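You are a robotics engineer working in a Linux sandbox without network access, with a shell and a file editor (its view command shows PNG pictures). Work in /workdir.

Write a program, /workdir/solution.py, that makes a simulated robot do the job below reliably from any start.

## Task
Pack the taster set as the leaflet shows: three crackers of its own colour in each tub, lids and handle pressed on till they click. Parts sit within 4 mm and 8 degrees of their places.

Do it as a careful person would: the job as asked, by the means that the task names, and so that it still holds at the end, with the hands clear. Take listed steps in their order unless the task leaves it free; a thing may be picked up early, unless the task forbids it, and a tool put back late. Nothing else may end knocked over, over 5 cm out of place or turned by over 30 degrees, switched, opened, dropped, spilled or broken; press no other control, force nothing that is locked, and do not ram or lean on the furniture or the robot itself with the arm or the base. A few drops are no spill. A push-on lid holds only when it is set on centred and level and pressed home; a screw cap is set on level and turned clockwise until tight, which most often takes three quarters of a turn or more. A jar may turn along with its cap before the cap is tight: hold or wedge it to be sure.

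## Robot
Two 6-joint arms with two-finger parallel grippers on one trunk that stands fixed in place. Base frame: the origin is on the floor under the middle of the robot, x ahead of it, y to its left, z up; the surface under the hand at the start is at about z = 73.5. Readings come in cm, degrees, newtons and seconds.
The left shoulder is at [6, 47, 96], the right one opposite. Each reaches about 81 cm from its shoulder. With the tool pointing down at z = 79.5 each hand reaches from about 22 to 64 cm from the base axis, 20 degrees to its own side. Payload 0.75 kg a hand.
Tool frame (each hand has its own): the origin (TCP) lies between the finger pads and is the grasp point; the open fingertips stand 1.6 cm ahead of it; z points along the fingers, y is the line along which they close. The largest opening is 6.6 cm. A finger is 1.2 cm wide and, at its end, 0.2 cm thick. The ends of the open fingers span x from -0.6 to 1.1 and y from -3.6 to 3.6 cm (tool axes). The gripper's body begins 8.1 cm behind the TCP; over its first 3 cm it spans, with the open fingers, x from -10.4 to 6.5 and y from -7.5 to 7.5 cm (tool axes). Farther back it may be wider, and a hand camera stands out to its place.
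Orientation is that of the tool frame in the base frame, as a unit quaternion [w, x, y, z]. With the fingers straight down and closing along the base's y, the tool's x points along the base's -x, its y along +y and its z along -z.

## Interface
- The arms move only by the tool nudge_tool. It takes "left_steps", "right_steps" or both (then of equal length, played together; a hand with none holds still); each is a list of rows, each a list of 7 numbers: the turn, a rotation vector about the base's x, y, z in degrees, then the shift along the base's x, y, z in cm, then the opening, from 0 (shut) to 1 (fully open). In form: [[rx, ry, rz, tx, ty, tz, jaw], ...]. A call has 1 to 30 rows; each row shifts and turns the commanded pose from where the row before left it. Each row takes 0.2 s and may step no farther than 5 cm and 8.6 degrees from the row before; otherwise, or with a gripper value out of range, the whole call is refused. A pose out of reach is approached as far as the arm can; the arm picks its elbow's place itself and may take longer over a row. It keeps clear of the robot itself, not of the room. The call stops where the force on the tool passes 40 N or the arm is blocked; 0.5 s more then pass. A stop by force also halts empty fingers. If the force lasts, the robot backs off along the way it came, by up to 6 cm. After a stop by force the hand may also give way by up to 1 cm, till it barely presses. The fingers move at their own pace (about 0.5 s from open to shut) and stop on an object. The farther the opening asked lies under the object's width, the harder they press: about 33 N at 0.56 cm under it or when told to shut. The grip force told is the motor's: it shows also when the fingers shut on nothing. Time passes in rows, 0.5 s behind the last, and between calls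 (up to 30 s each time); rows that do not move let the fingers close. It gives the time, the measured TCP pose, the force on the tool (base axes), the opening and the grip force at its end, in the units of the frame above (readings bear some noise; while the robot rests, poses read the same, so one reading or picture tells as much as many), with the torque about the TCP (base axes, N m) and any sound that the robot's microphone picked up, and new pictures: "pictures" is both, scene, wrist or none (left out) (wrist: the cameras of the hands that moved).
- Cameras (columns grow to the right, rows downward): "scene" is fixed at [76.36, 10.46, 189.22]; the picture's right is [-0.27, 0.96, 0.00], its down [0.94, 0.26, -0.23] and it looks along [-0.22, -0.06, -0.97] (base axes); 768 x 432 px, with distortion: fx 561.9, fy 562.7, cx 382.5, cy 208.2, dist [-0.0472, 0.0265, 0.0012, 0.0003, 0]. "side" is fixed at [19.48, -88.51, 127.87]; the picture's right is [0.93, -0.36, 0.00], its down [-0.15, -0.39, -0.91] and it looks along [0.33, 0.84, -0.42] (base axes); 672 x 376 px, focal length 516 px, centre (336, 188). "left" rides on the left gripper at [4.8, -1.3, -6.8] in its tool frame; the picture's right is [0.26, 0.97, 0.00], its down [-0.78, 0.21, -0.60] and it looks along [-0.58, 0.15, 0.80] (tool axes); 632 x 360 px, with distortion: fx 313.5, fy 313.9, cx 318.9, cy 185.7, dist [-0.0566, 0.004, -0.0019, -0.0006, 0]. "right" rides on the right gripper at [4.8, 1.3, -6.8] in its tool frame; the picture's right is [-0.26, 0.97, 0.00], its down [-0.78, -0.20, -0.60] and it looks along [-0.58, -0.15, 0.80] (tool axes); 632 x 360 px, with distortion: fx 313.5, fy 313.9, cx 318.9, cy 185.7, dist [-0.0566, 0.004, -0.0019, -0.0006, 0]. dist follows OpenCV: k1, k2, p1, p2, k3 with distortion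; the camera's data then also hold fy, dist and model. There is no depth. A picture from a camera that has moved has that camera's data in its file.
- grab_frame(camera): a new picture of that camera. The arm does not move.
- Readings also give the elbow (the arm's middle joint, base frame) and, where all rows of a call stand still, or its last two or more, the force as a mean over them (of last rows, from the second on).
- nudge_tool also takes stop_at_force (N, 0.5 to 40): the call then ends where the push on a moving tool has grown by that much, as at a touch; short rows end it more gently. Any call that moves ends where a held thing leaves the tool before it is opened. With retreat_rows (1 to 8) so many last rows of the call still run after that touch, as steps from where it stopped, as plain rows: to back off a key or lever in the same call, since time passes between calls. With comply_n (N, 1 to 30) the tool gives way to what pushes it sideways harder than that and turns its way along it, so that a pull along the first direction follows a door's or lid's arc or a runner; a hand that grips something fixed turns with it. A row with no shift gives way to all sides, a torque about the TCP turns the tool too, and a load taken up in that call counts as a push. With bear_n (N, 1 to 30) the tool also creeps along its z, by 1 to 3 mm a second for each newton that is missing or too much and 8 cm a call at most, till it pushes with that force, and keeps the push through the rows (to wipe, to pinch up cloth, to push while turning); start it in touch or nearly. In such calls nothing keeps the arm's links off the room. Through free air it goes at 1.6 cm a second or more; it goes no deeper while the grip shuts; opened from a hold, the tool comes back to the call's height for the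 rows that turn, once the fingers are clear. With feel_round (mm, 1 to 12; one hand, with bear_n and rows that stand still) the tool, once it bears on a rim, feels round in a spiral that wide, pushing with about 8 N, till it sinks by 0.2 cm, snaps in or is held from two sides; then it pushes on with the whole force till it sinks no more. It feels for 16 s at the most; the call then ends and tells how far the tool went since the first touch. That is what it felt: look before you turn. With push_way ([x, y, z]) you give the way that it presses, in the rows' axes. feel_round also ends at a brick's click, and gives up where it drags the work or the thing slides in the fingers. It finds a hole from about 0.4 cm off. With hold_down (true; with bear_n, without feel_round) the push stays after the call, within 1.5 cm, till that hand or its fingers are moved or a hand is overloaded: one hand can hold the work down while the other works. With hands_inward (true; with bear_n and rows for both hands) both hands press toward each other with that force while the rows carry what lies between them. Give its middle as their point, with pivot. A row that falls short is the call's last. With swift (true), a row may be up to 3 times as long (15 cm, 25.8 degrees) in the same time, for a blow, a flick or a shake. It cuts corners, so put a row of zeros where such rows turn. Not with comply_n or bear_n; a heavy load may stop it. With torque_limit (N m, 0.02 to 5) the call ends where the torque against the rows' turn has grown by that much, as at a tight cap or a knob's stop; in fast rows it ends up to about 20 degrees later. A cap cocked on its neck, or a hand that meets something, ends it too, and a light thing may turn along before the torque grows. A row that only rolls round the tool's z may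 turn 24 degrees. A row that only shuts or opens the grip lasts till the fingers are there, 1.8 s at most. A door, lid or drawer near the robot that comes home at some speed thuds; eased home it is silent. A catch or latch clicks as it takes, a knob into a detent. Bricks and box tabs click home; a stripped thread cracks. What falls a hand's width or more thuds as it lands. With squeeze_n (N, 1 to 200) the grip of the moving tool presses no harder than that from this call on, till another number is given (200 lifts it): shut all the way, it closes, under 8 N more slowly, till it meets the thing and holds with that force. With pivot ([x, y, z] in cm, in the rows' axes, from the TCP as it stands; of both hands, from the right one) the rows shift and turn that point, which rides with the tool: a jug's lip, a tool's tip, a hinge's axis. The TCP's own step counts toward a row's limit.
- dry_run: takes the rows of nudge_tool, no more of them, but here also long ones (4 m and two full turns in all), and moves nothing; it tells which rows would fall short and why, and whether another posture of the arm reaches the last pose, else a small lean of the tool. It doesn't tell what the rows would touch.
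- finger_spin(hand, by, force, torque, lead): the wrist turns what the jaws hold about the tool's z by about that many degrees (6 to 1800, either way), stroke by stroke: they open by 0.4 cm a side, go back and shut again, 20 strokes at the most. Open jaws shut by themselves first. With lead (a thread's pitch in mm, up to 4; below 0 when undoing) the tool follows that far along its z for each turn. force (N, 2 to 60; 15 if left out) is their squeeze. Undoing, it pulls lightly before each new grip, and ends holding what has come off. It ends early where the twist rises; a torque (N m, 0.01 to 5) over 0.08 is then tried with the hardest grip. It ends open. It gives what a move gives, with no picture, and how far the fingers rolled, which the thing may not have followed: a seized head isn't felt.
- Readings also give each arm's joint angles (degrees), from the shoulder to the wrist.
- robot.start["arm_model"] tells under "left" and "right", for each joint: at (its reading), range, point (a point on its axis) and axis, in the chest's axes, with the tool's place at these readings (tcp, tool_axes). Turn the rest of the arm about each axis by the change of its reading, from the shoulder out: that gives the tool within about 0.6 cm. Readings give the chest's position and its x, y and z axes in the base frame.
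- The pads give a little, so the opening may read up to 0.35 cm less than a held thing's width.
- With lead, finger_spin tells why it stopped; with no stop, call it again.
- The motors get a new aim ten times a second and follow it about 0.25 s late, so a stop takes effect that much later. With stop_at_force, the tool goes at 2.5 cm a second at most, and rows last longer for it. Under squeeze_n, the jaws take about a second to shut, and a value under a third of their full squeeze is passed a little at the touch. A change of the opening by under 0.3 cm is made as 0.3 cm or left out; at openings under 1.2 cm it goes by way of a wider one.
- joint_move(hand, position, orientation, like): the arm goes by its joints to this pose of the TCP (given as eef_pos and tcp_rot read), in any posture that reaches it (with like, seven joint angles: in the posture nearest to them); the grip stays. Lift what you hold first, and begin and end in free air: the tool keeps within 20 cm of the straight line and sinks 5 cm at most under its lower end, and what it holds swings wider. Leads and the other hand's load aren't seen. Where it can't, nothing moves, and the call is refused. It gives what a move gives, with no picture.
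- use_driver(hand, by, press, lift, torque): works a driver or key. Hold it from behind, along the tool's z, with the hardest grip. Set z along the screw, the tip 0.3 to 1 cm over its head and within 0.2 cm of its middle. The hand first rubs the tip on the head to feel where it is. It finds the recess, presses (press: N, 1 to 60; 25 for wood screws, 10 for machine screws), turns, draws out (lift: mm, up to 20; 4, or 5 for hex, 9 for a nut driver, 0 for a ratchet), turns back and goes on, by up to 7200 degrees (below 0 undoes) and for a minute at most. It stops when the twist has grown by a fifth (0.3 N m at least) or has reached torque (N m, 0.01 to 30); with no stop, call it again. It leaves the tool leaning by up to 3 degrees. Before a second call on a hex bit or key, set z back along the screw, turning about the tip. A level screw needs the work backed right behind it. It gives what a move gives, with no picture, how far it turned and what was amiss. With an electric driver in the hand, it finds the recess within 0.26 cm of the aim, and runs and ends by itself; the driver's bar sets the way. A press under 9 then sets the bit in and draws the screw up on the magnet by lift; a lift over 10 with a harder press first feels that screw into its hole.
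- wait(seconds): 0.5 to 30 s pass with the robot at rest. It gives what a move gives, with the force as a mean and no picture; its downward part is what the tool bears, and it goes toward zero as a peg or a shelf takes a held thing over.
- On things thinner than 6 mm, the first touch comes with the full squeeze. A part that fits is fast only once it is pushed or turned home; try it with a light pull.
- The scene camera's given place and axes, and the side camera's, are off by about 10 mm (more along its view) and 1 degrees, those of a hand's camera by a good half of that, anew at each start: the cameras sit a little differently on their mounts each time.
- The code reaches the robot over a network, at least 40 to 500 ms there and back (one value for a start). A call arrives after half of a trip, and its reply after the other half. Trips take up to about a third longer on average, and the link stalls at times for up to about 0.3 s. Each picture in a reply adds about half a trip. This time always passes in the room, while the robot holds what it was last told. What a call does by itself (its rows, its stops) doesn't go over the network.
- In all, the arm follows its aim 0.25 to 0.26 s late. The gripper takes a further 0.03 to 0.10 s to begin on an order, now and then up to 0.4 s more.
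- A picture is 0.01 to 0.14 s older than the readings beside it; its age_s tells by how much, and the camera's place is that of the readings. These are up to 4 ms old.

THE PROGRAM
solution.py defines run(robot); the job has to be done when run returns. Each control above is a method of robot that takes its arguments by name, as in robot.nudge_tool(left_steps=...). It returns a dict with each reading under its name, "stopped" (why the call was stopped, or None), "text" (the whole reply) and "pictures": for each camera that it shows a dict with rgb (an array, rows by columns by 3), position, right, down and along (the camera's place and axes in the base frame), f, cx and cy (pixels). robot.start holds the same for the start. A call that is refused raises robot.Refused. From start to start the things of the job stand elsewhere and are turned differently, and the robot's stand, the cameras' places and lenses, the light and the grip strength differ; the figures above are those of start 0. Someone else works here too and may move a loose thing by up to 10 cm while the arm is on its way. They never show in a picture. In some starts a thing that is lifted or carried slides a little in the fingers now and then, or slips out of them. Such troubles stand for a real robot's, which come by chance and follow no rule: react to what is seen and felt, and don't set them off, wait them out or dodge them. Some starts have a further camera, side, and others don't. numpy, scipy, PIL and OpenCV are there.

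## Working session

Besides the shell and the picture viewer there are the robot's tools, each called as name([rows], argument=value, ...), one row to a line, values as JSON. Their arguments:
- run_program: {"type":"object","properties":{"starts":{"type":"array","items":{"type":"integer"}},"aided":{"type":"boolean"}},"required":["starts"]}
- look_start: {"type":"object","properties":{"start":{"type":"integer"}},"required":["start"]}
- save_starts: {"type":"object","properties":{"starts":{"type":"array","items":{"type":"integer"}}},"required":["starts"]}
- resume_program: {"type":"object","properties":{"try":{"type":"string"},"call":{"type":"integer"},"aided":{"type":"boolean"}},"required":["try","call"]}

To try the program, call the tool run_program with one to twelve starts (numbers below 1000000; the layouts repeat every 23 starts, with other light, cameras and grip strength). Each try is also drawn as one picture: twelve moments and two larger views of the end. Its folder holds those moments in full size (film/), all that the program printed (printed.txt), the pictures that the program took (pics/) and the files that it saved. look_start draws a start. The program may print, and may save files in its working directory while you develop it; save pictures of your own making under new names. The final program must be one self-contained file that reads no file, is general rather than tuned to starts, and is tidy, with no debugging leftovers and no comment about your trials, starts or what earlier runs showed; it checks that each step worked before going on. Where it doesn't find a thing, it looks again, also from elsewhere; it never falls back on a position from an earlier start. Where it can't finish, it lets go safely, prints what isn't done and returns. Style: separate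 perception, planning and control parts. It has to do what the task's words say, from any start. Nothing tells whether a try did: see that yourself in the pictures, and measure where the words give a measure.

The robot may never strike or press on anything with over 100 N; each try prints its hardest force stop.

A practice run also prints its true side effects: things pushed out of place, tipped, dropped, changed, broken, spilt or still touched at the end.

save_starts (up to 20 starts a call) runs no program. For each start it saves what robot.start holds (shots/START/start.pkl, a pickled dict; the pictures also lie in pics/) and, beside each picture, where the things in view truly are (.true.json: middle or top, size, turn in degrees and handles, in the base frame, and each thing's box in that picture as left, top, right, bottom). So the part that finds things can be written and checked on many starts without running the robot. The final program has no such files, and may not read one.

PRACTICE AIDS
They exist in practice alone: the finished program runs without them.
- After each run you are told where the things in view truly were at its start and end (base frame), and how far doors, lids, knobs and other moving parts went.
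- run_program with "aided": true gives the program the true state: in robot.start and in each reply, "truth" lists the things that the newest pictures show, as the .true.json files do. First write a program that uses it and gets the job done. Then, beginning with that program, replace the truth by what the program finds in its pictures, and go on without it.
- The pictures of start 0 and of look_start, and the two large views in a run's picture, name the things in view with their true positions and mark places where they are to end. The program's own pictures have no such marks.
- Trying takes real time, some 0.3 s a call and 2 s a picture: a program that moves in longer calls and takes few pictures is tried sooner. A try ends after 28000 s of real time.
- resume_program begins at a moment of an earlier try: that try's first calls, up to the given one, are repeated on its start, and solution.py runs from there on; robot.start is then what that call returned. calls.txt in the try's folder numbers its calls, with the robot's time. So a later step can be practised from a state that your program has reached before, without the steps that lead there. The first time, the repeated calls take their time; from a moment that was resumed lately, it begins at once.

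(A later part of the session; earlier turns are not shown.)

```bash
cd /workdir; cat src/50_job.py
```

```text
# ======================================================================================
# The job
# ======================================================================================

# Views are given by distance, then azimuth off the arm's bearing, slant and roll in degrees.
FIRST_CALIBRATION = ((34, 0, 40, 0), (34, 35, 35, 20), (34, -35, 45, -20), (33, 10, 22, -25), (36, -10, 55, 25))
CLOSE_CALIBRATION = ((28, 0, 20, 0), (26, 40, 35, 0), (26, -30, 40, 0))
SURVEY = {"left": (((42, 6), 38, -10, 45), ((62, 10), 40, 0, 45), ((65, 40), 38, 0, 36), ((48, 34), 36, 0, 22)),
          "right": (((52, -42), 38, -10, 45), ((68, -38), 36, 0, 42), ((66, -16), 38, 0, 45),
                    ((48, -8), 38, 10, 50), ((50, -24), 38, 0, 50), ((38, -24), 34, -10, 22))}
SEARCH = {side: [((x, y * way), 30, azimuth * way, slant) for x, y, azimuth, slant in (
    (34, 48, 0, 10), (56, 50, 20, 35), (58, 24, -25, 35), (42, 14, 25, 30), (26, 4, -20, 25), (28, 22, 0, 15))]
    for side, way in OUTWARD.items()}
PEG_VIEWS = ((30, 25, 45), (30, 50, 35), (30, -50, 40))
PRESS_FORCES = (6, 12, 18, 24, 29, 33, 37, 40, 43, 46, 49, 52, 55)


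class Worker:
    """Both hands and what is known of the table: getting about, picking up and putting down."""

    def __init__(self, robot):
        self.link = Link(robot)
        self.hands = {side: Hand(self.link, side) for side in SIDES}
        self.calibration = Calibration({side: hand.model for side, hand in self.hands.items()})
        self.bench = Bench()

    # ---- Getting about ----

    def outline(self, hand):
        """Points on a hand and its load, and the obstacles to them."""
        points = np.vstack([hand_points(hand.opening), apply(hand.held, hand.load.corners())])
        return points, obstacles(self.bench, self.bench.moving_with(hand.load))

    def way(self, hand, goal):
        """A hand's route to a pose, with what it holds."""
        if hand.load is None:
            return free_route(hand.side, hand.pose, goal, hand_points(FULL_OPENING), obstacles(self.bench))
        return route(hand.side, hand.pose, goal, *self.outline(hand), 4.0 if hand.load.kind == "carrier" else 1.9)

    def made_clear(self, hand, tool):
        """The pose, raised if need be till the hand and its load are well above everything."""
        points, posts = self.outline(hand)
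        return raised(tool, max(lift_needed(apply(tool, points), posts, 1.9), 0))

    def park(self, hand):
        if not hand.parked and hand.load is None:
            hand.jaw = 1.0
            hand.travel(self.way(hand, rest_pose(hand.side)))
            hand.parked = True

    def take_turn(self, side):
        """The hand of a side, with the other one out of its way."""
        self.park(self.hands[OTHER[side]])
        return self.hands[side]

    def holder(self, thing):
        return next((hand for hand in self.hands.values() if hand.load is thing), None)

    def look_from(self, hand, tool):
        return hand.look(self.way(hand, tool))

    def look_at(self, hand, target, *view):
        tool = lookout(hand.model, obstacles(self.bench), target, *view)
        return self.look_from(hand, need(tool, "there is no place to look from"))

    # ---- Getting to know the arms and the table ----

    def get_ready(self):
        """Learns how the cameras sit and where the hands truly are, and takes stock of the table."""
        for hand in self.hands.values():
            self.learn_mount(hand)
        score, self.bench.carrier.frame = search_carrier([self.link.overhead_view()], WORK_AREA)
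        if score < 0.4:
            score, self.bench.carrier.frame = search_carrier(self.survey(SURVEY), WORK_AREA)
        need(score > 0.4, "the carrier is not to be seen")
        views = []
        for side in SIDES:
            views += self.calibrate(side, FIRST_CALIBRATION) + self.survey(SURVEY, [side])
        for view in views:
            view.refresh()
        self.take_stock(views, {})

    def learn_mount(self, hand):
        """Finds how the camera sits on a hand, from wherever its fingers stand out well."""
        mount = find_mount(self.link.robot.start, hand.side)
        for shift in ((0, 0, 0), (12, 0, 0), (14, -12 * OUTWARD[hand.side], -4)):
            if mount is None:
                hand.jump(shifted(rest_pose(hand.side), shift))
                hand.look()
                mount = find_mount(self.link.reply, hand.side)
        hand.model.mount = need(mount, f"the {hand.side} fingers are not to be seen")
        hand.jump(rest_pose(hand.side))

    def calibrate(self, side, wanted_views):
        """Looks at the carrier from several sides, to set an arm's readings right."""
        hand, bench, views, fits = self.take_turn(side), self.bench, [], 0
        for wanted in wanted_views:
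            views.append(self.look_at(hand, bench.carrier.frame[:3, 3], *wanted))
            fit = locate_carrier(views[-1], bench.carrier.frame, bench.filled)
            if fit is not None and fit.agreeing > 100:
                self.calibration.add(views[-1], fit)
                bench.move(bench.carrier, self.calibration.carrier)
                fits += 1
        need(2 * fits > len(wanted_views), "the carrier is not where it was")
        return views

    def survey(self, wanted_views, sides=SIDES):
        """Pictures of the table, from those of the wanted views that can be had."""
        views = []
        for side in sides:
            hand, posts = self.take_turn(side), obstacles(self.bench)
            tools = [lookout(hand.model, posts, (*target, TABLE), *view) for target, *view in wanted_views[side]]
            views += [self.look_from(hand, tool) for tool in tools if tool is not None]
        return views

    def take_stock(self, views, known):
        """Finds the loose things in the views; if one is missing, it looks from other places too."""
        self.bench.take_stock(views, known)
        if not self.bench.complete:
            self.bench.take_stock(views + self.survey(SEARCH), known)

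    def see_carrier(self, view):
        """The carrier's pose as a view shows it; the bench takes note of it too."""
        fit = need(locate_carrier(view, self.bench.carrier.frame, self.bench.filled), "the carrier is not where it was")
        self.bench.move(self.bench.carrier, standing(*fit.frame[:2, 3], heading(fit.frame)))
        return fit.frame

    def see_tub(self, tub, view):
        tub.frame = need(locate_seated(view, tub, self.bench.socket(tub.colour)), f"the {tub} is not in its socket")
        return tub.frame

    def view_set(self):
        """Close pictures of the carrier and all that is in it, one by each hand."""
        return [self.look_at(self.take_turn(side), self.bench.carrier.frame[:3, 3] + 4 * UP, 28, 20 * OUTWARD[side], 35)
                for side in SIDES]

    # ---- Picking up ----

    def pick_up(self, thing, make_plan, find):
        """Grips a thing as planned; `find(view)` checks its place on the way in.  Gives the hand and the plan."""
        grip = GRIPS[thing.kind]
        for _ in range(6):
            plan = need(make_plan(), f"there is no way to move the {thing}")
            hand, planned = self.take_turn(plan.side), thing.frame
            hand.jaw = 1.0
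            find(self.look_from(hand, peek_pose(plan.grasp)))
            if has_moved(thing, planned):
                continue
            hand.jaw = grip.opening / FULL_OPENING
            hand.arrive(raised(shifted(plan.grasp, difference(thing.frame, planned)[:3]), grip.hover), 0.2)
            find(hand.look())
            if has_moved(thing, planned):
                continue
            grasp = shifted(plan.grasp, difference(thing.frame, planned)[:3])
            if gap(grasp, hand.pose) > 0.18:
                hand.arrive(raised(grasp, grip.hover), 0.15)
            hand.lower(grasp)
            hand.take(thing, grip)
            return hand, plan
        raise Trouble(f"the {thing} does not stay in its place")

    def pick_up_part(self, part, seat, host=None):
        def find(view):
            part.frame = need(self.bench.find_again(view, part), f"the {part} is not where it was")

        need(part.frame, f"the {part} is not to be seen")
        return self.pick_up(part, partial(plan_transfer, self.bench, part, seat, host), find)[0]

    # ---- Putting down ----

    def see_load(self, hand, view):
        """Notes how the held part lies in the fingers, and says by how much that has changed."""
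        part, before = hand.load, hand.held
        hand.held = need(locate_held([view], part, view.tool, before), f"the {part} is not to be seen in the hand")
        view.hide(apply(view.tool @ hand.held, part.corners()))
        return np.linalg.norm(apply(hand.held, part.corners()) - apply(before, part.corners()), axis=1).max()

    def look_over(self, hand, tools, find_seat):
        """Sees the held part and its seat in one picture, from the best of some poses that shows both."""
        tools = [self.made_clear(hand, tool) for tool in tools]
        costs = [round(tool[2, 3] - tools[0][2, 3]) + 9 * (not reachable(hand.side, tool, 59)) for tool in tools]
        for _, tool in sorted(zip(costs, tools), key=first):
            view = self.look_from(hand, tool)
            try:
                self.see_load(hand, view)
                return find_seat(view)
            except Trouble as trouble:
                complaint = str(trouble)
        raise Trouble(complaint)

    def bring_over(self, hand, seat, find_seat, heights, host=None):
        """Carries the held part to just above its seat.  Gives the tool pose that seats it.

        `heights` are those for looking at the seat and for the last stop above it.
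        """
        part = hand.load
        for _ in range(5):
            plan = need(plan_release(self.bench, part, hand.side, hand.pose, hand.held, seat, host),
                        f"there is no way to put the {part} in its place")
            seat = self.look_over(hand, look_over_poses(hand.model, plan.release, seat, heights[0]), find_seat)
            tool = seating(plan.release, hand.held, seat)
            change = difference(tool, plan.release)
            if np.linalg.norm(change[:3]) < 1.5 and np.linalg.norm(change[3:]) < 6 * DEG:
                hand.travel(self.way(hand, raised(tool, heights[1] + 1.8)))
                hand.arrive(raised(tool, heights[1]), 0.1, [hand.held[:3, 3]])
                if self.see_load(hand, hand.look()) < 0.35:
                    return tool
        raise Trouble(f"the {part} does not come to rest over its place")

    def stand_on_table(self, hand, tool):
        """Lowers what the hand holds onto the table, where the tool pose has it stand, and lets go."""
        thing, frame = hand.load, tool @ hand.held
        hand.travel(self.way(hand, raised(tool, 3)))
        hand.arrive(raised(tool, 1.0), 0.4)
        hand.move(raised(tool, -0.2), speed=0.4)
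        hand.let_go(GRIPS[thing.kind].opening)
        self.bench.move(thing, standing(*frame[:2, 3], heading(frame)))

    def set_aside(self, hand):
        """Stands what a hand holds on a free part of the table."""
        thing = hand.load
        hand.rise_to(TABLE + 12)
        if thing.kind in LOOKS:
            view = hand.look()
            hand.held = any_of([locate_held([view], thing, view.tool, hand.held), hand.held])
        plan = need(plan_set_aside(self.bench, thing, hand.side, hand.pose, hand.held),
                    f"there is no room to put the {thing} down")
        hand.travel(self.way(hand, raised(plan.release, 6)))
        self.stand_on_table(hand, plan.release)

    def free(self, hand):
        """Gets rid of a hand's load, safely, and parks the hand."""
        if hand.load is not None and hand.load.packed:
            hand.let_go(GRIPS[hand.load.kind].opening)
        if hand.load is not None:
            self.set_aside(hand)
        if not hand.parked:
            hand.rise_to(min(hand.pose[2, 3] + 3, TABLE + 18))
            self.park(hand)
            hand.jump(rest_pose(hand.side))

    def recover(self):
        """Frees the hands and takes stock of the table anew.  A hand that has the handle keeps it."""
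        bench = self.bench
        keeper = None if bench.handle.packed else self.holder(bench.handle)
        for hand in self.hands.values():
            if hand is not keeper:
                self.free(hand)
        if keeper is not None:
            keeper.rise_to(min(keeper.pose[2, 3] + 3, TABLE + 18))
            return
        views = self.survey(SURVEY)
        score, carrier = search_carrier(views, WORK_AREA, bench.carrier.frame if bench.filled else None)
        need(score > 0.3, "the carrier is not to be seen")
        bench.move(bench.carrier, carrier)
        close = self.view_set()
        self.see_carrier(close[-1])
        self.take_stock(views + close, bench.check_sockets(close))


class Packer(Worker):
    """The leaflet's steps.  Each can be tried again after `recover`."""

    def fetch_carrier(self):
        """Brings the carrier to where both hands work best on it, as soon as there is a way."""
        carrier = self.bench.carrier
        for _ in range(3):
            if at_work_place(carrier.frame) or plan_carrier(self.bench) is None:
                break
            hand, plan = self.pick_up(carrier, partial(plan_carrier, self.bench), self.see_carrier)
            self.stand_on_table(hand, plan.release)
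            self.see_carrier(self.look_at(hand, carrier.frame[:3, 3], 30, 0, 30))
        if at_work_place(carrier.frame) and not at_work_place(self.calibration.carrier):
            for hand in sorted(self.hands.values(), key=lambda hand: hand.parked):
                self.calibrate(hand.side, CLOSE_CALIBRATION)

    def seat_tub(self, tub):
        def find_socket(view):
            return self.see_carrier(view) @ pose((SOCKET_X[tub.colour], 0, PLATE[2]))

        hand = self.pick_up_part(tub, self.bench.socket(tub.colour))
        for _ in range(4):
            tool = self.bring_over(hand, self.bench.socket(tub.colour), find_socket, (4, 2.2))
            hand.move(raised(tool, 0.9), speed=0.5)
            if hand.pose[2, 3] < tool[2, 3] + 1.35:
                hand.move(raised(tool, -0.1), speed=0.5)
                self.see_load(hand, hand.look())
                off = difference(hand.pose @ hand.held, tool @ hand.held)
                if np.linalg.norm(off[:3]) < 0.7 and tilt(hand.pose @ hand.held) < 7 * DEG:
                    break
            hand.move(raised(tool, 3.5), speed=1)
        else:
            raise Trouble(f"the {tub} does not go into its socket")
        hand.let_go(6.0)
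        tub.frame = self.bench.socket(tub.colour)
        self.see_tub(tub, hand.look(way_out(tool)))
        tub.packed = True

    def drop_in_cracker(self, cracker):
        """Lets a cracker go in its tub's mouth; the fingers then close in, to be sure that it is gone."""
        tub = self.bench.tubs[cracker.colour]
        hand = self.pick_up_part(cracker, tub.frame @ CRACKER_IN_MOUTH, tub)
        tool = self.bring_over(hand, tub.frame @ CRACKER_IN_MOUTH,
                               lambda view: self.see_tub(tub, view) @ CRACKER_IN_MOUTH, (2.7, 0.9), tub)
        hand.move(tool, speed=0.5)
        held = hand.held
        hand.let_go(hand.opening + 0.45)
        hand.set_jaws(2.0)
        if hand.opening > 2.45:
            hand.load, hand.held = cracker, held
            raise Trouble(f"the {cracker} does not fall into its tub")
        cracker.frame, cracker.packed = tub.frame, True
        hand.rise_to(tool[2, 3] + 2.5)
        hand.jaw = 1.0
        self.see_tub(tub, hand.look(way_out(tool)[1:]))

    def press_home(self, thing):
        """Presses on the top of a lid or the handle, with shut fingers, till it clicks."""
        clicks, fingertips = self.link.clicks, (PAD_X, 0, TIP_Z)
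        plan = need(plan_press(self.bench, thing), f"there is no way to press on the {thing}")
        hand = self.take_turn(plan.side)
        hand.jaw = 0.0
        hand.travel(self.way(hand, raised(plan.grasp, 3)))
        hand.arrive(raised(plan.grasp, 0.7), 0.15, [fingertips])
        hand.press(plan.grasp, fingertips, PRESS_FORCES)
        hand.move(raised(plan.grasp, 4), speed=2)
        hand.jaw = 1.0
        need(self.link.clicks > clicks, f"the {thing} does not click")

    def press_on_lid(self, lid):
        tub, clicks = self.bench.tubs[lid.colour], self.link.clicks
        hand = self.pick_up_part(lid, tub.frame @ LID_ON_TUB, tub)
        tool = self.bring_over(hand, tub.frame @ LID_ON_TUB, lambda view: self.see_tub(tub, view) @ LID_ON_TUB,
                               (4, 1.25), tub)
        need(hand.press(tool, hand.held[:3, 3], [3]) < 0.45, f"the {lid} does not go onto its tub")
        hand.let_go(FULL_OPENING)
        lid.frame = tub.frame @ LID_ON_TUB
        view = hand.look(way_out(tool))
        if self.link.clicks == clicks:
            laid = need(locate_on_tub(view, lid, tub.frame), f"the {lid} does not lie on its tub")
            need(gap(laid, tub.frame) < 0.6 and tilt(laid) < 6 * DEG, f"the {lid} lies askew on its tub")
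            self.press_home(lid)
        lid.packed = True

    def draw_handle(self):
        """Takes the handle out of its stand by a leg."""
        bench, handle, grip = self.bench, self.bench.handle, GRIPS["leg"]
        handle.frame = raised(need(bench.stand.frame, "the handle's stand is not to be seen"), HANDLE_IN_STAND)
        hand = self.take_turn(need(plan_handover(bench), "there is no way to draw the handle").side)
        views = [self.look_at(hand, apply(handle.frame, (0, 0, 4)), 32, 10 * OUTWARD[hand.side], 50)]
        score, stand = search_stand(views, around(bench.stand.frame, 13))
        if score > 0.5:
            bench.stand.frame, handle.frame = stand, raised(stand, HANDLE_IN_STAND)
        views.append(self.look_at(hand, apply(handle.frame, (9 * OUTWARD[hand.side], 0, 4)), 24, 0, 55))
        handle.frame = need(locate_standing_handle(views, handle.frame, 1.0), "the handle is not in its stand")
        plan = need(plan_handover(bench, [hand.side]), "there is no way to draw the handle")
        hand.jaw = grip.opening / FULL_OPENING
        before_leg = shifted(plan.grasp, 2 * UP - 5 * ahead_of(plan.grasp))
        hand.travel(self.way(hand, before_leg))
        try:
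            hand.arrive(plan.grasp, 0.2)
            hand.take(handle, grip)
        except Trouble:
            hand.move(before_leg, speed=2)
            raise
        hand.shift(4.5 * UP, speed=0.5)

    def hand_over_handle(self, giver):
        """Holds the handle out by its leg, and takes it by the bar with the other hand."""
        handle, grip, hand = self.bench.handle, GRIPS["handle"], self.hands[OTHER[giver.side]]
        handle.frame = giver.pose @ giver.held
        plan = need(plan_showing(self.bench, giver.side, [(0, giver.pose)]), "there is no way to hand the handle over")
        giver.travel(self.way(giver, plan.release))
        giver.arrive(plan.release, 0.5)
        handle.frame = giver.pose @ giver.held
        view = self.look_at(hand, apply(handle.frame, (0, 0, 8)), 24, -10 * OUTWARD[giver.side], 25)
        giver.held = need(locate_held([view], handle, giver.pose, giver.held),
                          "the handle is not to be seen in the hand")
        handle.frame = giver.pose @ giver.held
        need(tilt(handle.frame) < 12 * DEG, "the handle has turned in the fingers")
        grasp = bar_grasp(handle.frame, OUTWARD[giver.side])
        hand.jaw = grip.opening / FULL_OPENING
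        hand.move(raised(grasp, 5))
        hand.arrive(grasp, 0.12)
        hand.take(handle, grip)
        giver.let_go(5)
        giver.shift(-5.5 * ahead_of(giver.pose), speed=2)
        self.park(giver)

    def see_handle(self, hand):
        """The other hand looks how the handle hangs over the carrier.  Gives the tool pose that starts it in."""
        bench, watcher, views, tools = self.bench, self.hands[OTHER[hand.side]], [], []
        bench.handle.frame = hand.pose @ hand.held
        target = bench.carrier.frame[:3, 3] + (0, 3 * OUTWARD[watcher.side], 4.5)
        for distance, azimuth, slant in PEG_VIEWS:
            views.append(self.look_at(watcher, target, distance, azimuth * OUTWARD[watcher.side], slant))
            tools.append(hand.pose)
        self.see_carrier(views[0])
        carrier, held = locate_over_carrier(views, tools, bench, hand.held)
        hand.held = need(held, "the handle is not to be seen over the carrier")
        return over_bosses(carrier, hand.pose, hand.held)

    def press_in_handle(self, hand):
        """Sets the handle's legs into their holes and presses on it, still holding its bar."""
        handle, clicks = self.bench.handle, self.link.clicks
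        tool = over_bosses(self.bench.carrier.frame, hand.pose, hand.held)
        for _ in range(4):
            hand.travel(self.way(hand, raised(tool, 1.5)))
            hand.arrive(raised(tool, 1.5), 0.3, apply(hand.held, PEGS))
            before, tool = tool, self.see_handle(hand)
            if gap(tool, before) < 1.0 and np.linalg.norm(difference(tool, before)[3:]) < 4 * DEG:
                break
        else:
            raise Trouble("the handle does not come to rest over the carrier")
        hand.arrive(raised(tool, 0.35), 0.1, apply(hand.held, PEGS))
        home = raised(tool, PLATE[2] - BOSS_TOP)
        seat = home @ hand.held
        hand.press(home, hand.held[:3, 3], (0, *PRESS_FORCES))
        if self.link.clicks == clicks:
            self.see_handle(hand)
            misses = apply(hand.pose @ hand.held, PEGS) - apply(seat, PEGS)
            need(np.linalg.norm(misses, axis=1).max() < 0.8, "the handle does not go into its holes")
        handle.frame, handle.packed = seat, self.link.clicks > clicks
        hand.let_go(GRIPS["handle"].opening)
        hand.rise_to(hand.pose[2, 3] + 5)

    def fit_handle(self, handle):
        """Goes on with the handle from wherever it now is."""
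        if self.holder(handle) is None and (handle.frame is None or gap(handle.frame, self.bench.carrier.frame) > 1):
            self.draw_handle()
        if self.holder(handle) is not None and abs(inverse(self.holder(handle).held)[0, 3]) > BOSS_X / 2:
            self.hand_over_handle(self.holder(handle))
        if self.holder(handle) is not None:
            self.press_in_handle(self.holder(handle))
        if not handle.packed:
            self.press_home(handle)
            handle.packed = True

    def pack(self, part):
        if self.holder(part) is None:
            self.fetch_carrier()
        {"tub": self.seat_tub, "cracker": self.drop_in_cracker, "lid": self.press_on_lid,
         "handle": self.fit_handle}[part.kind](part)

    def step(self, part):
        """Packs a part or, failing that, gets ready for another try.  Says whether the work can go on."""
        clicks = self.link.clicks
        if attempt(f"Packing the {part}", partial(self.pack, part)):
            return True
        part.failures += 1
        part.packed |= part.kind in ("lid", "handle") and self.link.clicks > clicks
        return attempt("Taking stock", self.recover, ATTEMPTS)

    def inspect(self):
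        """Checks that the lids and the handle, which have clicked, are seen in their places."""
        bench, views = self.bench, self.view_set()
        for colour, lid in bench.lids.items():
            need(any_of(locate_on_tub(view, lid, bench.socket(colour)) for view in views),
                 f"the {lid} is not to be seen")
        handle = need(locate_standing_handle(views, bench.handle.frame, BOSS_TOP - PLATE[2]),
                      "the handle is not to be seen")
        need(gap(handle, bench.carrier.frame) < 1 and tilt(handle) < 8 * DEG, "the handle stands askew")

    def finish(self):
        """Leaves the hands empty and clear, and tells how far the job has got."""
        left = [str(part) for part in (*self.bench.parts, self.bench.handle) if not part.packed]
        sound = not left and attempt("Checking the set", self.inspect, 2)
        for hand in sorted(self.hands.values(), key=lambda hand: hand.load is not None):
            attempt(f"Clearing the {hand.side} hand", partial(self.free, hand), ATTEMPTS)
        if left:
            print(f"Not done. Not packed: {', '.join(left)}.")
        else:
            print("The taster set is packed." if sound else "All parts went in, but the last look does not confirm it.")


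def attempt(name, action, tries=1):
    """Says whether an action goes through in so many tries, and prints what gets in its way."""
    for _ in range(tries):
        try:
            action()
            return True
        except Trouble as trouble:
            print(f"{name}: {trouble}.")
    return False


def run(robot):
    packer = Packer(robot)
    going = attempt("Getting ready", packer.get_ready, ATTEMPTS)
    while going and (part := next_part(packer.bench)) is not None:
        going = packer.step(part)
    packer.finish()
```

```bash
cd /workdir; cat src/30_planning.py
```

```text
# ======================================================================================
# Planning: how to hold the hand, where to look from and which way to go
# ======================================================================================

def bearing(side, place):
    return np.arctan2(place[1] - SHOULDER[side][1], place[0] - SHOULDER[side][0])


def tool_axes(azimuth, lean):
    """The fingers point down and lean toward `azimuth`; they close level, across that way."""
    return about_z(azimuth) @ about_y(-lean) @ TOOL_DOWN


def azimuth_and_lean(tool):
    azimuth = np.arctan2(-tool[0, 1], tool[1, 1])
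    return azimuth, np.arctan2(tool[:2, 2] @ [np.cos(azimuth), np.sin(azimuth)], -tool[2, 2])


def ahead_of(tool):
    """The level way in which the fingers point."""
    return about_z(azimuth_and_lean(tool)[0])[:, 0]


def reachable(side, tool, reach=57.5):
    q = joints_for(side, tool)
    return (22 < wrist_reach(side, tool) < reach and -60 * DEG < q[1] < 69.3 * DEG and abs(q[3]) < 125 * DEG
            and 12 * DEG < q[4] < 118 * DEG and abs(q[5]) < 160 * DEG)


def strain(side, tool):
    """A cost for working at a pose: it grows near the end of the reach and with an odd wrist."""
    if not (reachable(side, tool, 59.3) and reachable(side, raised(tool, 6), 59.8)):
        return np.inf
    q = joints_for(side, tool)
    return (max(wrist_reach(side, tool) - 54.5, 0) ** 2 / 6 + (max(q[1] - 65 * DEG, 0) / DEG) ** 2
            + (max(28 * DEG - q[4], 0) / (10 * DEG)) ** 2 + (q[3] / (55 * DEG)) ** 2 + (q[5] / (100 * DEG)) ** 2)


def rest_pose(side):
    place = (28.0, 36.0 * OUTWARD[side], 103.0)
    return pose(place, tool_axes(bearing(side, place), 0.0))


# ---- Keeping clear of things ----
# An obstacle is an upright post on the table: x, y, radius and the z of its top.

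ROBOT_FRONT = np.array([(11.0, y, 7.0, 86.0) for y in range(-42, 43, 6)])
UNSEEN_TABLE = np.array([(50.0, 0.0, 100.0, TABLE + 13)])
HAND_BLOCKS = (((-4, 4), (-7.5, 7.5), (-12, -8.1)), ((-10.4, -4), (-2.8, 2.8), (-15, -8.1)),
               ((3.5, 6.5), (-2.8, 2.8), (-9, -6)))


def posts_of(thing):
    feet = apply(thing.frame, np.outer(thing.shape[:, 0], [1, 0, 0]))
    return np.c_[feet[:, :2], thing.shape[:, 1], feet[:, 2] + thing.shape[:, 2]]


def obstacles(bench, without=(), low_clutter=True):
    """All that is on the table.  Clutter is low, but for the leaflet that leans back behind the stand."""
    if bench.clutter is None:
        return UNSEEN_TABLE
    tops = np.zeros(len(bench.clutter))
    if bench.stand.frame is not None:
        along, ahead, _ = apply(inverse(bench.stand.frame), bench.clutter).T
        tops = np.clip(2 * (-ahead - STAND[1] - 2), 0, 26) * (np.abs(along) < 26)
    clutter = np.c_[bench.clutter[:, :2], np.ones(len(tops)), TABLE + np.maximum(tops, 2.1)]
    return np.vstack([posts_of(thing) for thing in bench.things if thing not in without]
                     + [clutter[low_clutter | (tops > 0)], ROBOT_FRONT])


def hand_points(opening):
    """Points on the fingers, body and camera of a hand, in tool axes."""
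    depth = np.array([0, 1, 2, 3, 4.5, 6, 8])
    y = opening / 2 + TIP_THICKNESS + OUTER_EDGE[1] * depth
    fingers = [np.c_[x, side * y, TIP_Z - depth] for side in (-1, 1)
               for x in (TIP_FRONT + OUTER_EDGE[0] * depth, TIP_BACK + INNER_EDGE[0] * depth)]
    blocks = [list(itertools.product(*(np.linspace(low, high, int((high - low) / 2.7) + 2) for low, high in block)))
              for block in HAND_BLOCKS]
    return np.vstack(fingers + blocks)


def beside(points, posts):
    """How far each point is from each post as seen from above."""
    return np.hypot(points[:, :1] - posts[:, 0], points[:, 1:2] - posts[:, 1]) - posts[:, 2]


def clearance(points, posts):
    return np.maximum(beside(points, posts), points[:, 2:] - posts[:, 3]).min(initial=10.0)


def crowding(points, posts, floor):
    """A cost for coming near obstacles."""
    room = clearance(points, posts)
    if room < 0.25 or points[:, 2].min() < floor + 0.15:
        return np.inf
    return 3 * max(1.5 - room, 0) ** 2


def lift_needed(points, posts, margin):
    """How far the points must rise to pass the table and the obstacles by a margin."""
    short = np.where(beside(points, posts) < margin, posts[:, 3] - points[:, 2:], -np.inf)
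    return max(short.max(initial=-np.inf), TABLE - points[:, 2].min()) + margin


def sweep(side, start, goal):
    """Evenly spaced tool poses from start to goal, round the shoulder."""
    ends = np.array([start[:3, 3], goal[:3, 3]])
    radii = np.linalg.norm(ends[:, :2] - SHOULDER[side][:2], axis=1)
    bearings = [bearing(side, end) for end in ends]
    rolls = [wrap(azimuth_and_lean(tool)[0] - angle) for angle, tool in zip(bearings, (start, goal))]
    leans = [about_z(-angle - roll) @ tool[:3, :3] for angle, roll, tool in zip(bearings, rolls, (start, goal))]
    swing = turn_vector(leans[1] @ leans[0].T)
    turning = abs(bearings[1] + rolls[1] - bearings[0] - rolls[0]) + np.linalg.norm(swing)
    tools = []
    for share in np.linspace(0, 1, int(max(np.linalg.norm(ends[1] - ends[0]) / 2.7, turning / (7.5 * DEG))) + 2):
        radius, angle, roll, z = (a + share * (b - a) for a, b in (radii, bearings, rolls, ends[:, 2]))
        place = np.r_[SHOULDER[side][:2] + radius * np.array([np.cos(angle), np.sin(angle)]), z]
        tools.append(pose(place, about_z(angle + roll) @ turn(swing * share) @ leans[0]))
    return tools


def drawn_in(side, tool, reach):
    """The pose, shifted level toward the shoulder as far as is needed to keep the wrist within `reach`."""
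    wrist = wrist_place(side, tool)
    excess = np.hypot(*wrist[:2]) - np.sqrt(reach ** 2 - wrist[2] ** 2)
    return shifted(tool, -max(excess, 0) * unit(wrist * [1, 1, 0]))


def route(side, start, goal, points, posts, margin=2.5):
    """Tool poses from start to goal: straight up, along above everything, straight down."""
    tools = sweep(side, start, goal)
    lifts = np.array([max(lift_needed(apply(tool, points), posts, margin), 0) for tool in tools])
    apart = np.abs(np.subtract.outer(*[np.arange(len(tools))] * 2))
    lifts = (lifts - 2.0 * np.maximum(apart - 1, 0)).max(1)
    reach = max(58.0, wrist_reach(side, start), wrist_reach(side, goal))
    tools = [drawn_in(side, raised(tool, lift), reach) for tool, lift in zip(tools, lifts)]
    return tools[:1] * 2 * int(lifts[0] > 0.5) + tools[1:] + [tools[-1], goal] * int(lifts[-1] > 0)


def run_in(side, tool):
    """The last poses on the way down to a pose.  They slant a little, so that the elbow has to move too."""
    wrist = wrist_place(side, tool)
    back = 1.8 * UP + np.copysign(0.35, wrist[2]) * unit(wrist * [1, 1, 0])
    return [shifted(tool, share * back) for share in (1, 1, 0.6, 0.25, 0)]


def smooth(side, tools):
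    """Whether the arm can follow the poses without its wrist going straight and flipping over."""
    joints = np.array([joints_for(side, tool) for tool in tools])
    return joints[:, 4].min() > 9 * DEG and np.abs(np.diff(joints, axis=0)).max(initial=0) < 45 * DEG


def free_route(side, start, goal, points, posts):
    """A route for an empty hand; where need be it goes by way of an upright pose."""
    direct = route(side, start, goal, points, posts)
    if smooth(side, [start] + direct):
        return direct
    angle = bearing(side, (start[:3, 3] + goal[:3, 3]) / 2)
    midway = pose(SHOULDER[side] + 44 * about_z(angle)[:, 0] - 3 * UP, tool_axes(angle, 0.0))
    return route(side, start, midway, points, posts) + route(side, midway, goal, points, posts)


# ---- Choosing where to look from ----

def viewpoint(model, target, distance, azimuth, slant, roll=0.0):
    """The tool pose that shows `target` between the fingertips, from `slant` off the upright."""
    sight = unit(model.mount[:3, :3] @ [0, -0.17, 1])
    axes = tool_axes(azimuth, slant - np.arctan2(-sight[0], sight[2]))
    axes = turn(axes @ sight * roll) @ axes
    return pose(np.asarray(target) - axes @ (sight * distance + model.mount[:3, 3]), axes)


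def lookout(model, posts, target, distance, azimuth_deg, slant_deg, roll_deg=0):
    """The viewpoint nearest to the wanted one that the arm can reach and that keeps clear of things."""
    changes = itertools.product((0, 4, 8, 14, 22), (0, -15, 15, -30, 30), (0, 6, -6, 12, -12, 20, -20, 30))
    for farther, aside, flatter in sorted(changes, key=lambda change: np.linalg.norm(np.divide(change, (5, 15, 8)))):
        tool = viewpoint(model, target, distance + farther, bearing(model.side, target) + (azimuth_deg + aside) * DEG,
                         (slant_deg + flatter) * DEG, roll_deg * DEG)
        points = apply(tool, hand_points(FULL_OPENING))
        if reachable(model.side, tool) and clearance(points, posts) > 2.5 and points[:, 2].min() > TABLE + 3:
            return tool
    return None


def peek_pose(grasp, height=4.5):
    """A pose above and behind a grasp from which the camera sees the thing between the fingers."""
    back = min(height * np.tan(azimuth_and_lean(grasp)[1] + 15 * DEG), 6)
    return shifted(grasp, UP * height - ahead_of(grasp) * back)


def way_out(release):
    """The way on which open fingers leave a thing, to where the camera sees it between them."""
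    return [raised(release, 1.6), raised(release, 3.2), peek_pose(release, 5.5)]


def look_over_poses(model, release, seat, height):
    """Poses about `height` above a release from which the seat shows beside what the hand holds."""
    azimuth, lean = azimuth_and_lean(release)
    axes, camera = tool_axes(azimuth, min(lean, 12 * DEG)), model.mount[:3, 3]
    drop = release[2, 3] + height + (axes @ camera)[2] - seat[2, 3]
    sights = [axes @ [back, aside * np.sign(camera[1]), 1]
              for back, aside in ((-0.36, 0.22), (-0.25, 0.3), (-0.3, -0.5))]
    return [pose(seat[:3, 3] + sight * drop / sight[2] - axes @ camera, axes) for sight in sights]


# ---- Choosing a grasp ----

# The pads close at a height on the thing and a depth behind the fingertips; `hover` is how far
# above its grasp the hand is still clear of the thing.
Grip = namedtuple("Grip", "height depth opening squeeze widths hover most_lean")
GRIPS = {"carrier": Grip(1.5, 0.35, 6.6, 25, (5.4, 6.0), 2.5, 45),
         "tub": Grip(5.6, 0.7, 6.6, 12, (4.4, 5.2), 3.0, 56),
         "lid": Grip(0.6, 0.3, 6.6, 15, (5.3, 5.9), 2.0, 52),
         "cracker": Grip(0.6, 0.25, 4.2, 4, (2.6, 3.15), 2.2, 36),
         "press": Grip(1.0, 0.0, 0.0, 0, (0, 0), 0.7, 24),
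         "leg": Grip(4.5, 1.0, 4.5, 30, (0.5, 1.2), 0.0, 50),
         "handle": Grip(HANDLE_HEIGHT, 0.7, 4.0, 33, (1.1, 1.8), 2.5, 25)}
Plan = namedtuple("Plan", "cost side grasp release")
AZIMUTHS = np.arange(-72, 73, 12) * DEG


def grasp_pose(frame, grip, azimuth, lean):
    """The tool pose that grips a thing standing at `frame`."""
    axes = tool_axes(azimuth, lean)
    height = max(grip.height, 0.3 + grip.depth * np.cos(lean) + (TIP_FRONT - PAD_X) * abs(np.sin(lean)))
    return pose(apply(frame, UP * height) - axes @ [PAD_X - 0.08 * grip.depth, 0, TIP_Z - grip.depth], axes)


def costed(side, tools, opening, posts, floor=TABLE):
    """The tool poses that can be worked at, with their costs, the cheapest first."""
    points, usable = hand_points(opening), []
    for tool in tools:
        cost = strain(side, tool)
        if cost < np.inf:
            near = np.linalg.norm(posts[:, :2] - tool[:2, 3], axis=1) < 26
            cost += crowding(apply(tool, points), posts[near], floor)
        if cost < np.inf:
            usable.append((cost, tool))
    return sorted(usable, key=first)


def holds(side, frame, grip, lean, posts):
    """The ways to hold a round thing at `frame` with a given lean."""
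    tools = [grasp_pose(frame, grip, azimuth, lean) for azimuth in bearing(side, frame[:3, 3]) + AZIMUTHS]
    return costed(side, tools, grip.opening, posts, min(frame[2, 3], TABLE))


def has_moved(thing, before):
    """Whether a thing lies so far from its pose `before` that a grasp has to be planned anew."""
    axis = np.outer(thing.shape[:, 0], [1, 0, 0])
    return np.linalg.norm((apply(thing.frame, axis) - apply(before, axis))[:, :2], axis=1).max() > 1.2


def can_carry(side, grasp, release):
    return all(smooth(side, sweep(side, raised(grasp, height), raised(release, height))) for height in (3, 8))


def best_plan(plans):
    return next((plan for plan in sorted(plans, key=first) if can_carry(plan.side, plan.grasp, plan.release)), None)


def plan_transfer(bench, part, seat, host=None):
    """The hand and the poses that best take a round part to a seat, on or in the `host`.

    A part at the very end of the reach is gripped a little short of its middle.
    """
    grip, posts = GRIPS[part.kind], obstacles(bench, (part, host), low_clutter=False)

    def best_for(short):
        plans = []
        for side, lean in itertools.product(SIDES, np.arange(0, grip.most_lean + 1, 4) * DEG):
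            spot = shifted(part.frame, -short * about_z(bearing(side, part.frame[:3, 3]))[:, 0])
            grasps = holds(side, spot, grip, lean, posts)
            releases = holds(side, seat, grip, lean, posts) if grasps else []
            plans += [Plan(cost + more + (lean / (25 * DEG)) ** 2, side, grasp, release)
                      for (cost, grasp), (more, release) in itertools.product(grasps, releases)]
        return best_plan(plans)

    return best_for(0) or best_for(part.radius / 3)


def seating(tool, held, seat, spin=0.0):
    """The tool pose, turned by `spin` from `tool`, that stands a held round part upright on a seat."""
    return pose(seat[:3, 3], about_z(spin) @ righted(tool @ held)[:3, :3]) @ inverse(held)


def seatings(side, tool, held, seat):
    """The tool poses, all round, that stand a held thing upright on a seat."""
    spins = bearing(side, seat[:3, 3]) + AZIMUTHS - azimuth_and_lean(seating(tool, held, seat))[0]
    return [seating(tool, held, seat, spin) for spin in spins]


def plan_release(bench, part, side, tool, held, seat, host=None):
    """The pose at which a hand that holds a round part best puts it on a seat."""
    releases = costed(side, seatings(side, tool, held, seat), GRIPS[part.kind].opening,
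                      obstacles(bench, (part, host), low_clutter=False))
    return best_plan(Plan(cost, side, tool, release) for cost, release in releases)


def plan_press(bench, thing):
    """The hand and the pose with which shut fingertips best press on the middle of a thing's top."""
    top = apply(thing.frame, UP * thing.height)
    posts = obstacles(bench, [thing, bench.tubs.get(thing.colour)], low_clutter=False)
    plans = [Plan(cost + (lean / (10 * DEG)) ** 2, side, tool, tool)
             for side, lean in itertools.product(SIDES, np.arange(0, 25, 4) * DEG)
             for cost, tool in holds(side, pose(top - UP * GRIPS["press"].height), GRIPS["press"], lean, posts)]
    return min(plans, key=first, default=None)


def plan_set_aside(bench, thing, side, tool, held):
    """The pose at which a hand stands what it holds on a free part of the table, near where it was."""
    posts = obstacles(bench, bench.moving_with(thing))
    spots = np.array(list(itertools.product(range(30, 66, 3), range(-45, 46, 3), [TABLE])))
    spots = spots[beside(spots, posts).min(1) > thing.radius + 3.5]
    for spot in sorted(spots, key=lambda spot: np.linalg.norm(spot - thing.frame[:3, 3]) + (spot[0] - 42) ** 2 / 20):
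        releases = [release for release in seatings(side, tool, held, pose(spot))
                    if beside(apply(release @ held, thing.corners()), posts).min() > 2]
        plan = best_plan(Plan(cost, side, tool, release) for cost, release
                         in costed(side, releases, GRIPS[thing.kind].opening, posts, TABLE - 0.5) if cost < 6)
        if plan is not None:
            return plan
    return None


# ---- The carrier's place and the handle's way ----

WORK_PLACE = np.array([29.0, 3.0])


def at_work_place(carrier):
    x, y = carrier[:2, 3] - WORK_PLACE
    return -3.5 < x < 6 and abs(y) < 8 and abs(np.cos(heading(carrier))) < np.sin(20 * DEG)


def carrier_places(bench, xs, ys, yaws_deg):
    """The free ones of some places round the work place, with a cost for each, the cheapest first."""
    others = obstacles(bench, bench.moving_with(bench.carrier))
    corners, places = bench.carrier.corners(), []
    for x, y, yaw, end in itertools.product(xs, ys, yaws_deg, (-90, 90)):
        frame = standing(*(WORK_PLACE + (x, y)), (yaw + end) * DEG)
        room = beside(apply(frame, corners), others).min()
        if room > 1.2:
            places.append(((x / 3) ** 2 + (y / 4) ** 2 + (yaw / 10) ** 2 + max(4.5 - room, 0) ** 2 / 2, frame))
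    return sorted(places, key=first)


def plan_carrier(bench):
    """How to take the carrier by its middle socket to the work place, or else well toward it."""
    frame, grip = bench.carrier.frame, GRIPS["carrier"]
    posts = obstacles(bench, (bench.carrier, bench.tubs["orange"], bench.lids["orange"]), low_clutter=False)
    tools = [grasp_pose(frame, grip, heading(frame) + aside * DEG + end, lean * DEG) for end in (0, np.pi)
             for aside in range(-60, 61, 10) for lean in range(0, grip.most_lean + 1, 5)]
    grasps = [(cost + (azimuth_and_lean(grasp)[1] / (25 * DEG)) ** 2, side, grasp)
              for side in SIDES for cost, grasp in costed(side, tools, grip.opening, posts)]

    def best_for(places):
        return best_plan(Plan(cost + more + price, side, grasp, release)
                         for (cost, side, grasp), (price, place) in itertools.product(grasps, places)
                         for more, release in costed(side, [place @ inverse(frame) @ grasp], grip.opening, posts))

    return (best_for(carrier_places(bench, (-1.5, 0, 2, 4), (-6, -3, 0, 3, 6), (-12, 0, 12))[:24])
            or best_for(carrier_places(bench, range(4, 21, 4), range(-12, 13, 4), range(-80, 91, 20))[:120]))


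def bar_grasp(handle, end):
    """The tool pose that holds the handle by its bar, leaning toward one `end` of it."""
    grip = GRIPS["handle"]
    return handle @ grasp_pose(np.eye(4), grip, 0 if end > 0 else np.pi, grip.most_lean * DEG)


def plan_showing(bench, side, grasps):
    """With which of some costed grasps of its leg, and where, a hand best shows the handle to the other."""
    posts, end, plans = obstacles(bench, [bench.handle], low_clutter=False), OUTWARD[side], []
    for x, y, yaw in itertools.product((42, 45, 48), range(4, 21, 4), range(-60, 31, 15)):
        shown = standing(x, -end * y, (90 + end * yaw) * DEG, TABLE + 4)
        taking = strain(OTHER[side], bar_grasp(shown, end))
        if taking < np.inf and clearance(apply(shown, bench.handle.corners()), posts) > 1.8:
            for cost, grasp in grasps:
                plans += [Plan(cost + more + taking, side, grasp, release) for more, release
                          in costed(side, [shown @ inverse(bench.handle.frame) @ grasp], GRIPS["leg"].opening, posts)]
    return best_plan(plans)


def plan_handover(bench, sides=SIDES):
    """How one hand draws the handle by the leg on its side and shows the bar to the other hand."""
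    handle, grip, plans = bench.handle.frame, GRIPS["leg"], []
    posts = obstacles(bench, [bench.handle], low_clutter=False)
    for side in sides:
        end = OUTWARD[side]
        leg = handle @ pose((end * BOSS_X, 0, 0))
        tools = [grasp_pose(leg, grip, heading(handle) - end * angle * DEG + (end < 0) * np.pi, lean * DEG)
                 for angle in range(70, 151, 10) for lean in range(30, grip.most_lean + 1, 5)]
        plans.append(plan_showing(bench, side, costed(side, tools, grip.opening, posts)[:6]))
    return min(filter(None, plans), key=first, default=None)


def over_bosses(carrier, tool, held):
    """The pose nearest to `tool` that holds the handle's legs level with the mouths of their holes."""
    ends = [carrier @ pose(BOSS_TOP * UP, about_z(angle)) @ inverse(held) for angle in (0, np.pi)]
    return min(ends, key=lambda end: np.linalg.norm(difference(end, tool)[3:]))


# ---- The order of work ----

ATTEMPTS = 4


def next_part(bench):
    """The next part in the leaflet's order, or None when no more can be done.

    Tubs and lids go to the leftmost socket first, and a part that gave trouble waits for its fellows.
    A cracker that no search finds may have fallen into its tub, so the work goes on without it.
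    """
    colours = sorted(COLOURS, key=lambda colour: -bench.socket(colour)[1, 3])
    crackers = [cracker for cracker in bench.crackers if cracker.frame is not None or cracker.failures < 2]
    for stage in (map(bench.tubs.get, colours), crackers, map(bench.lids.get, colours), [bench.handle]):
        part = min((part for part in stage if not part.packed), key=lambda part: part.failures, default=None)
        if part is not None:
            return part if part.failures < ATTEMPTS else None
    return None
```

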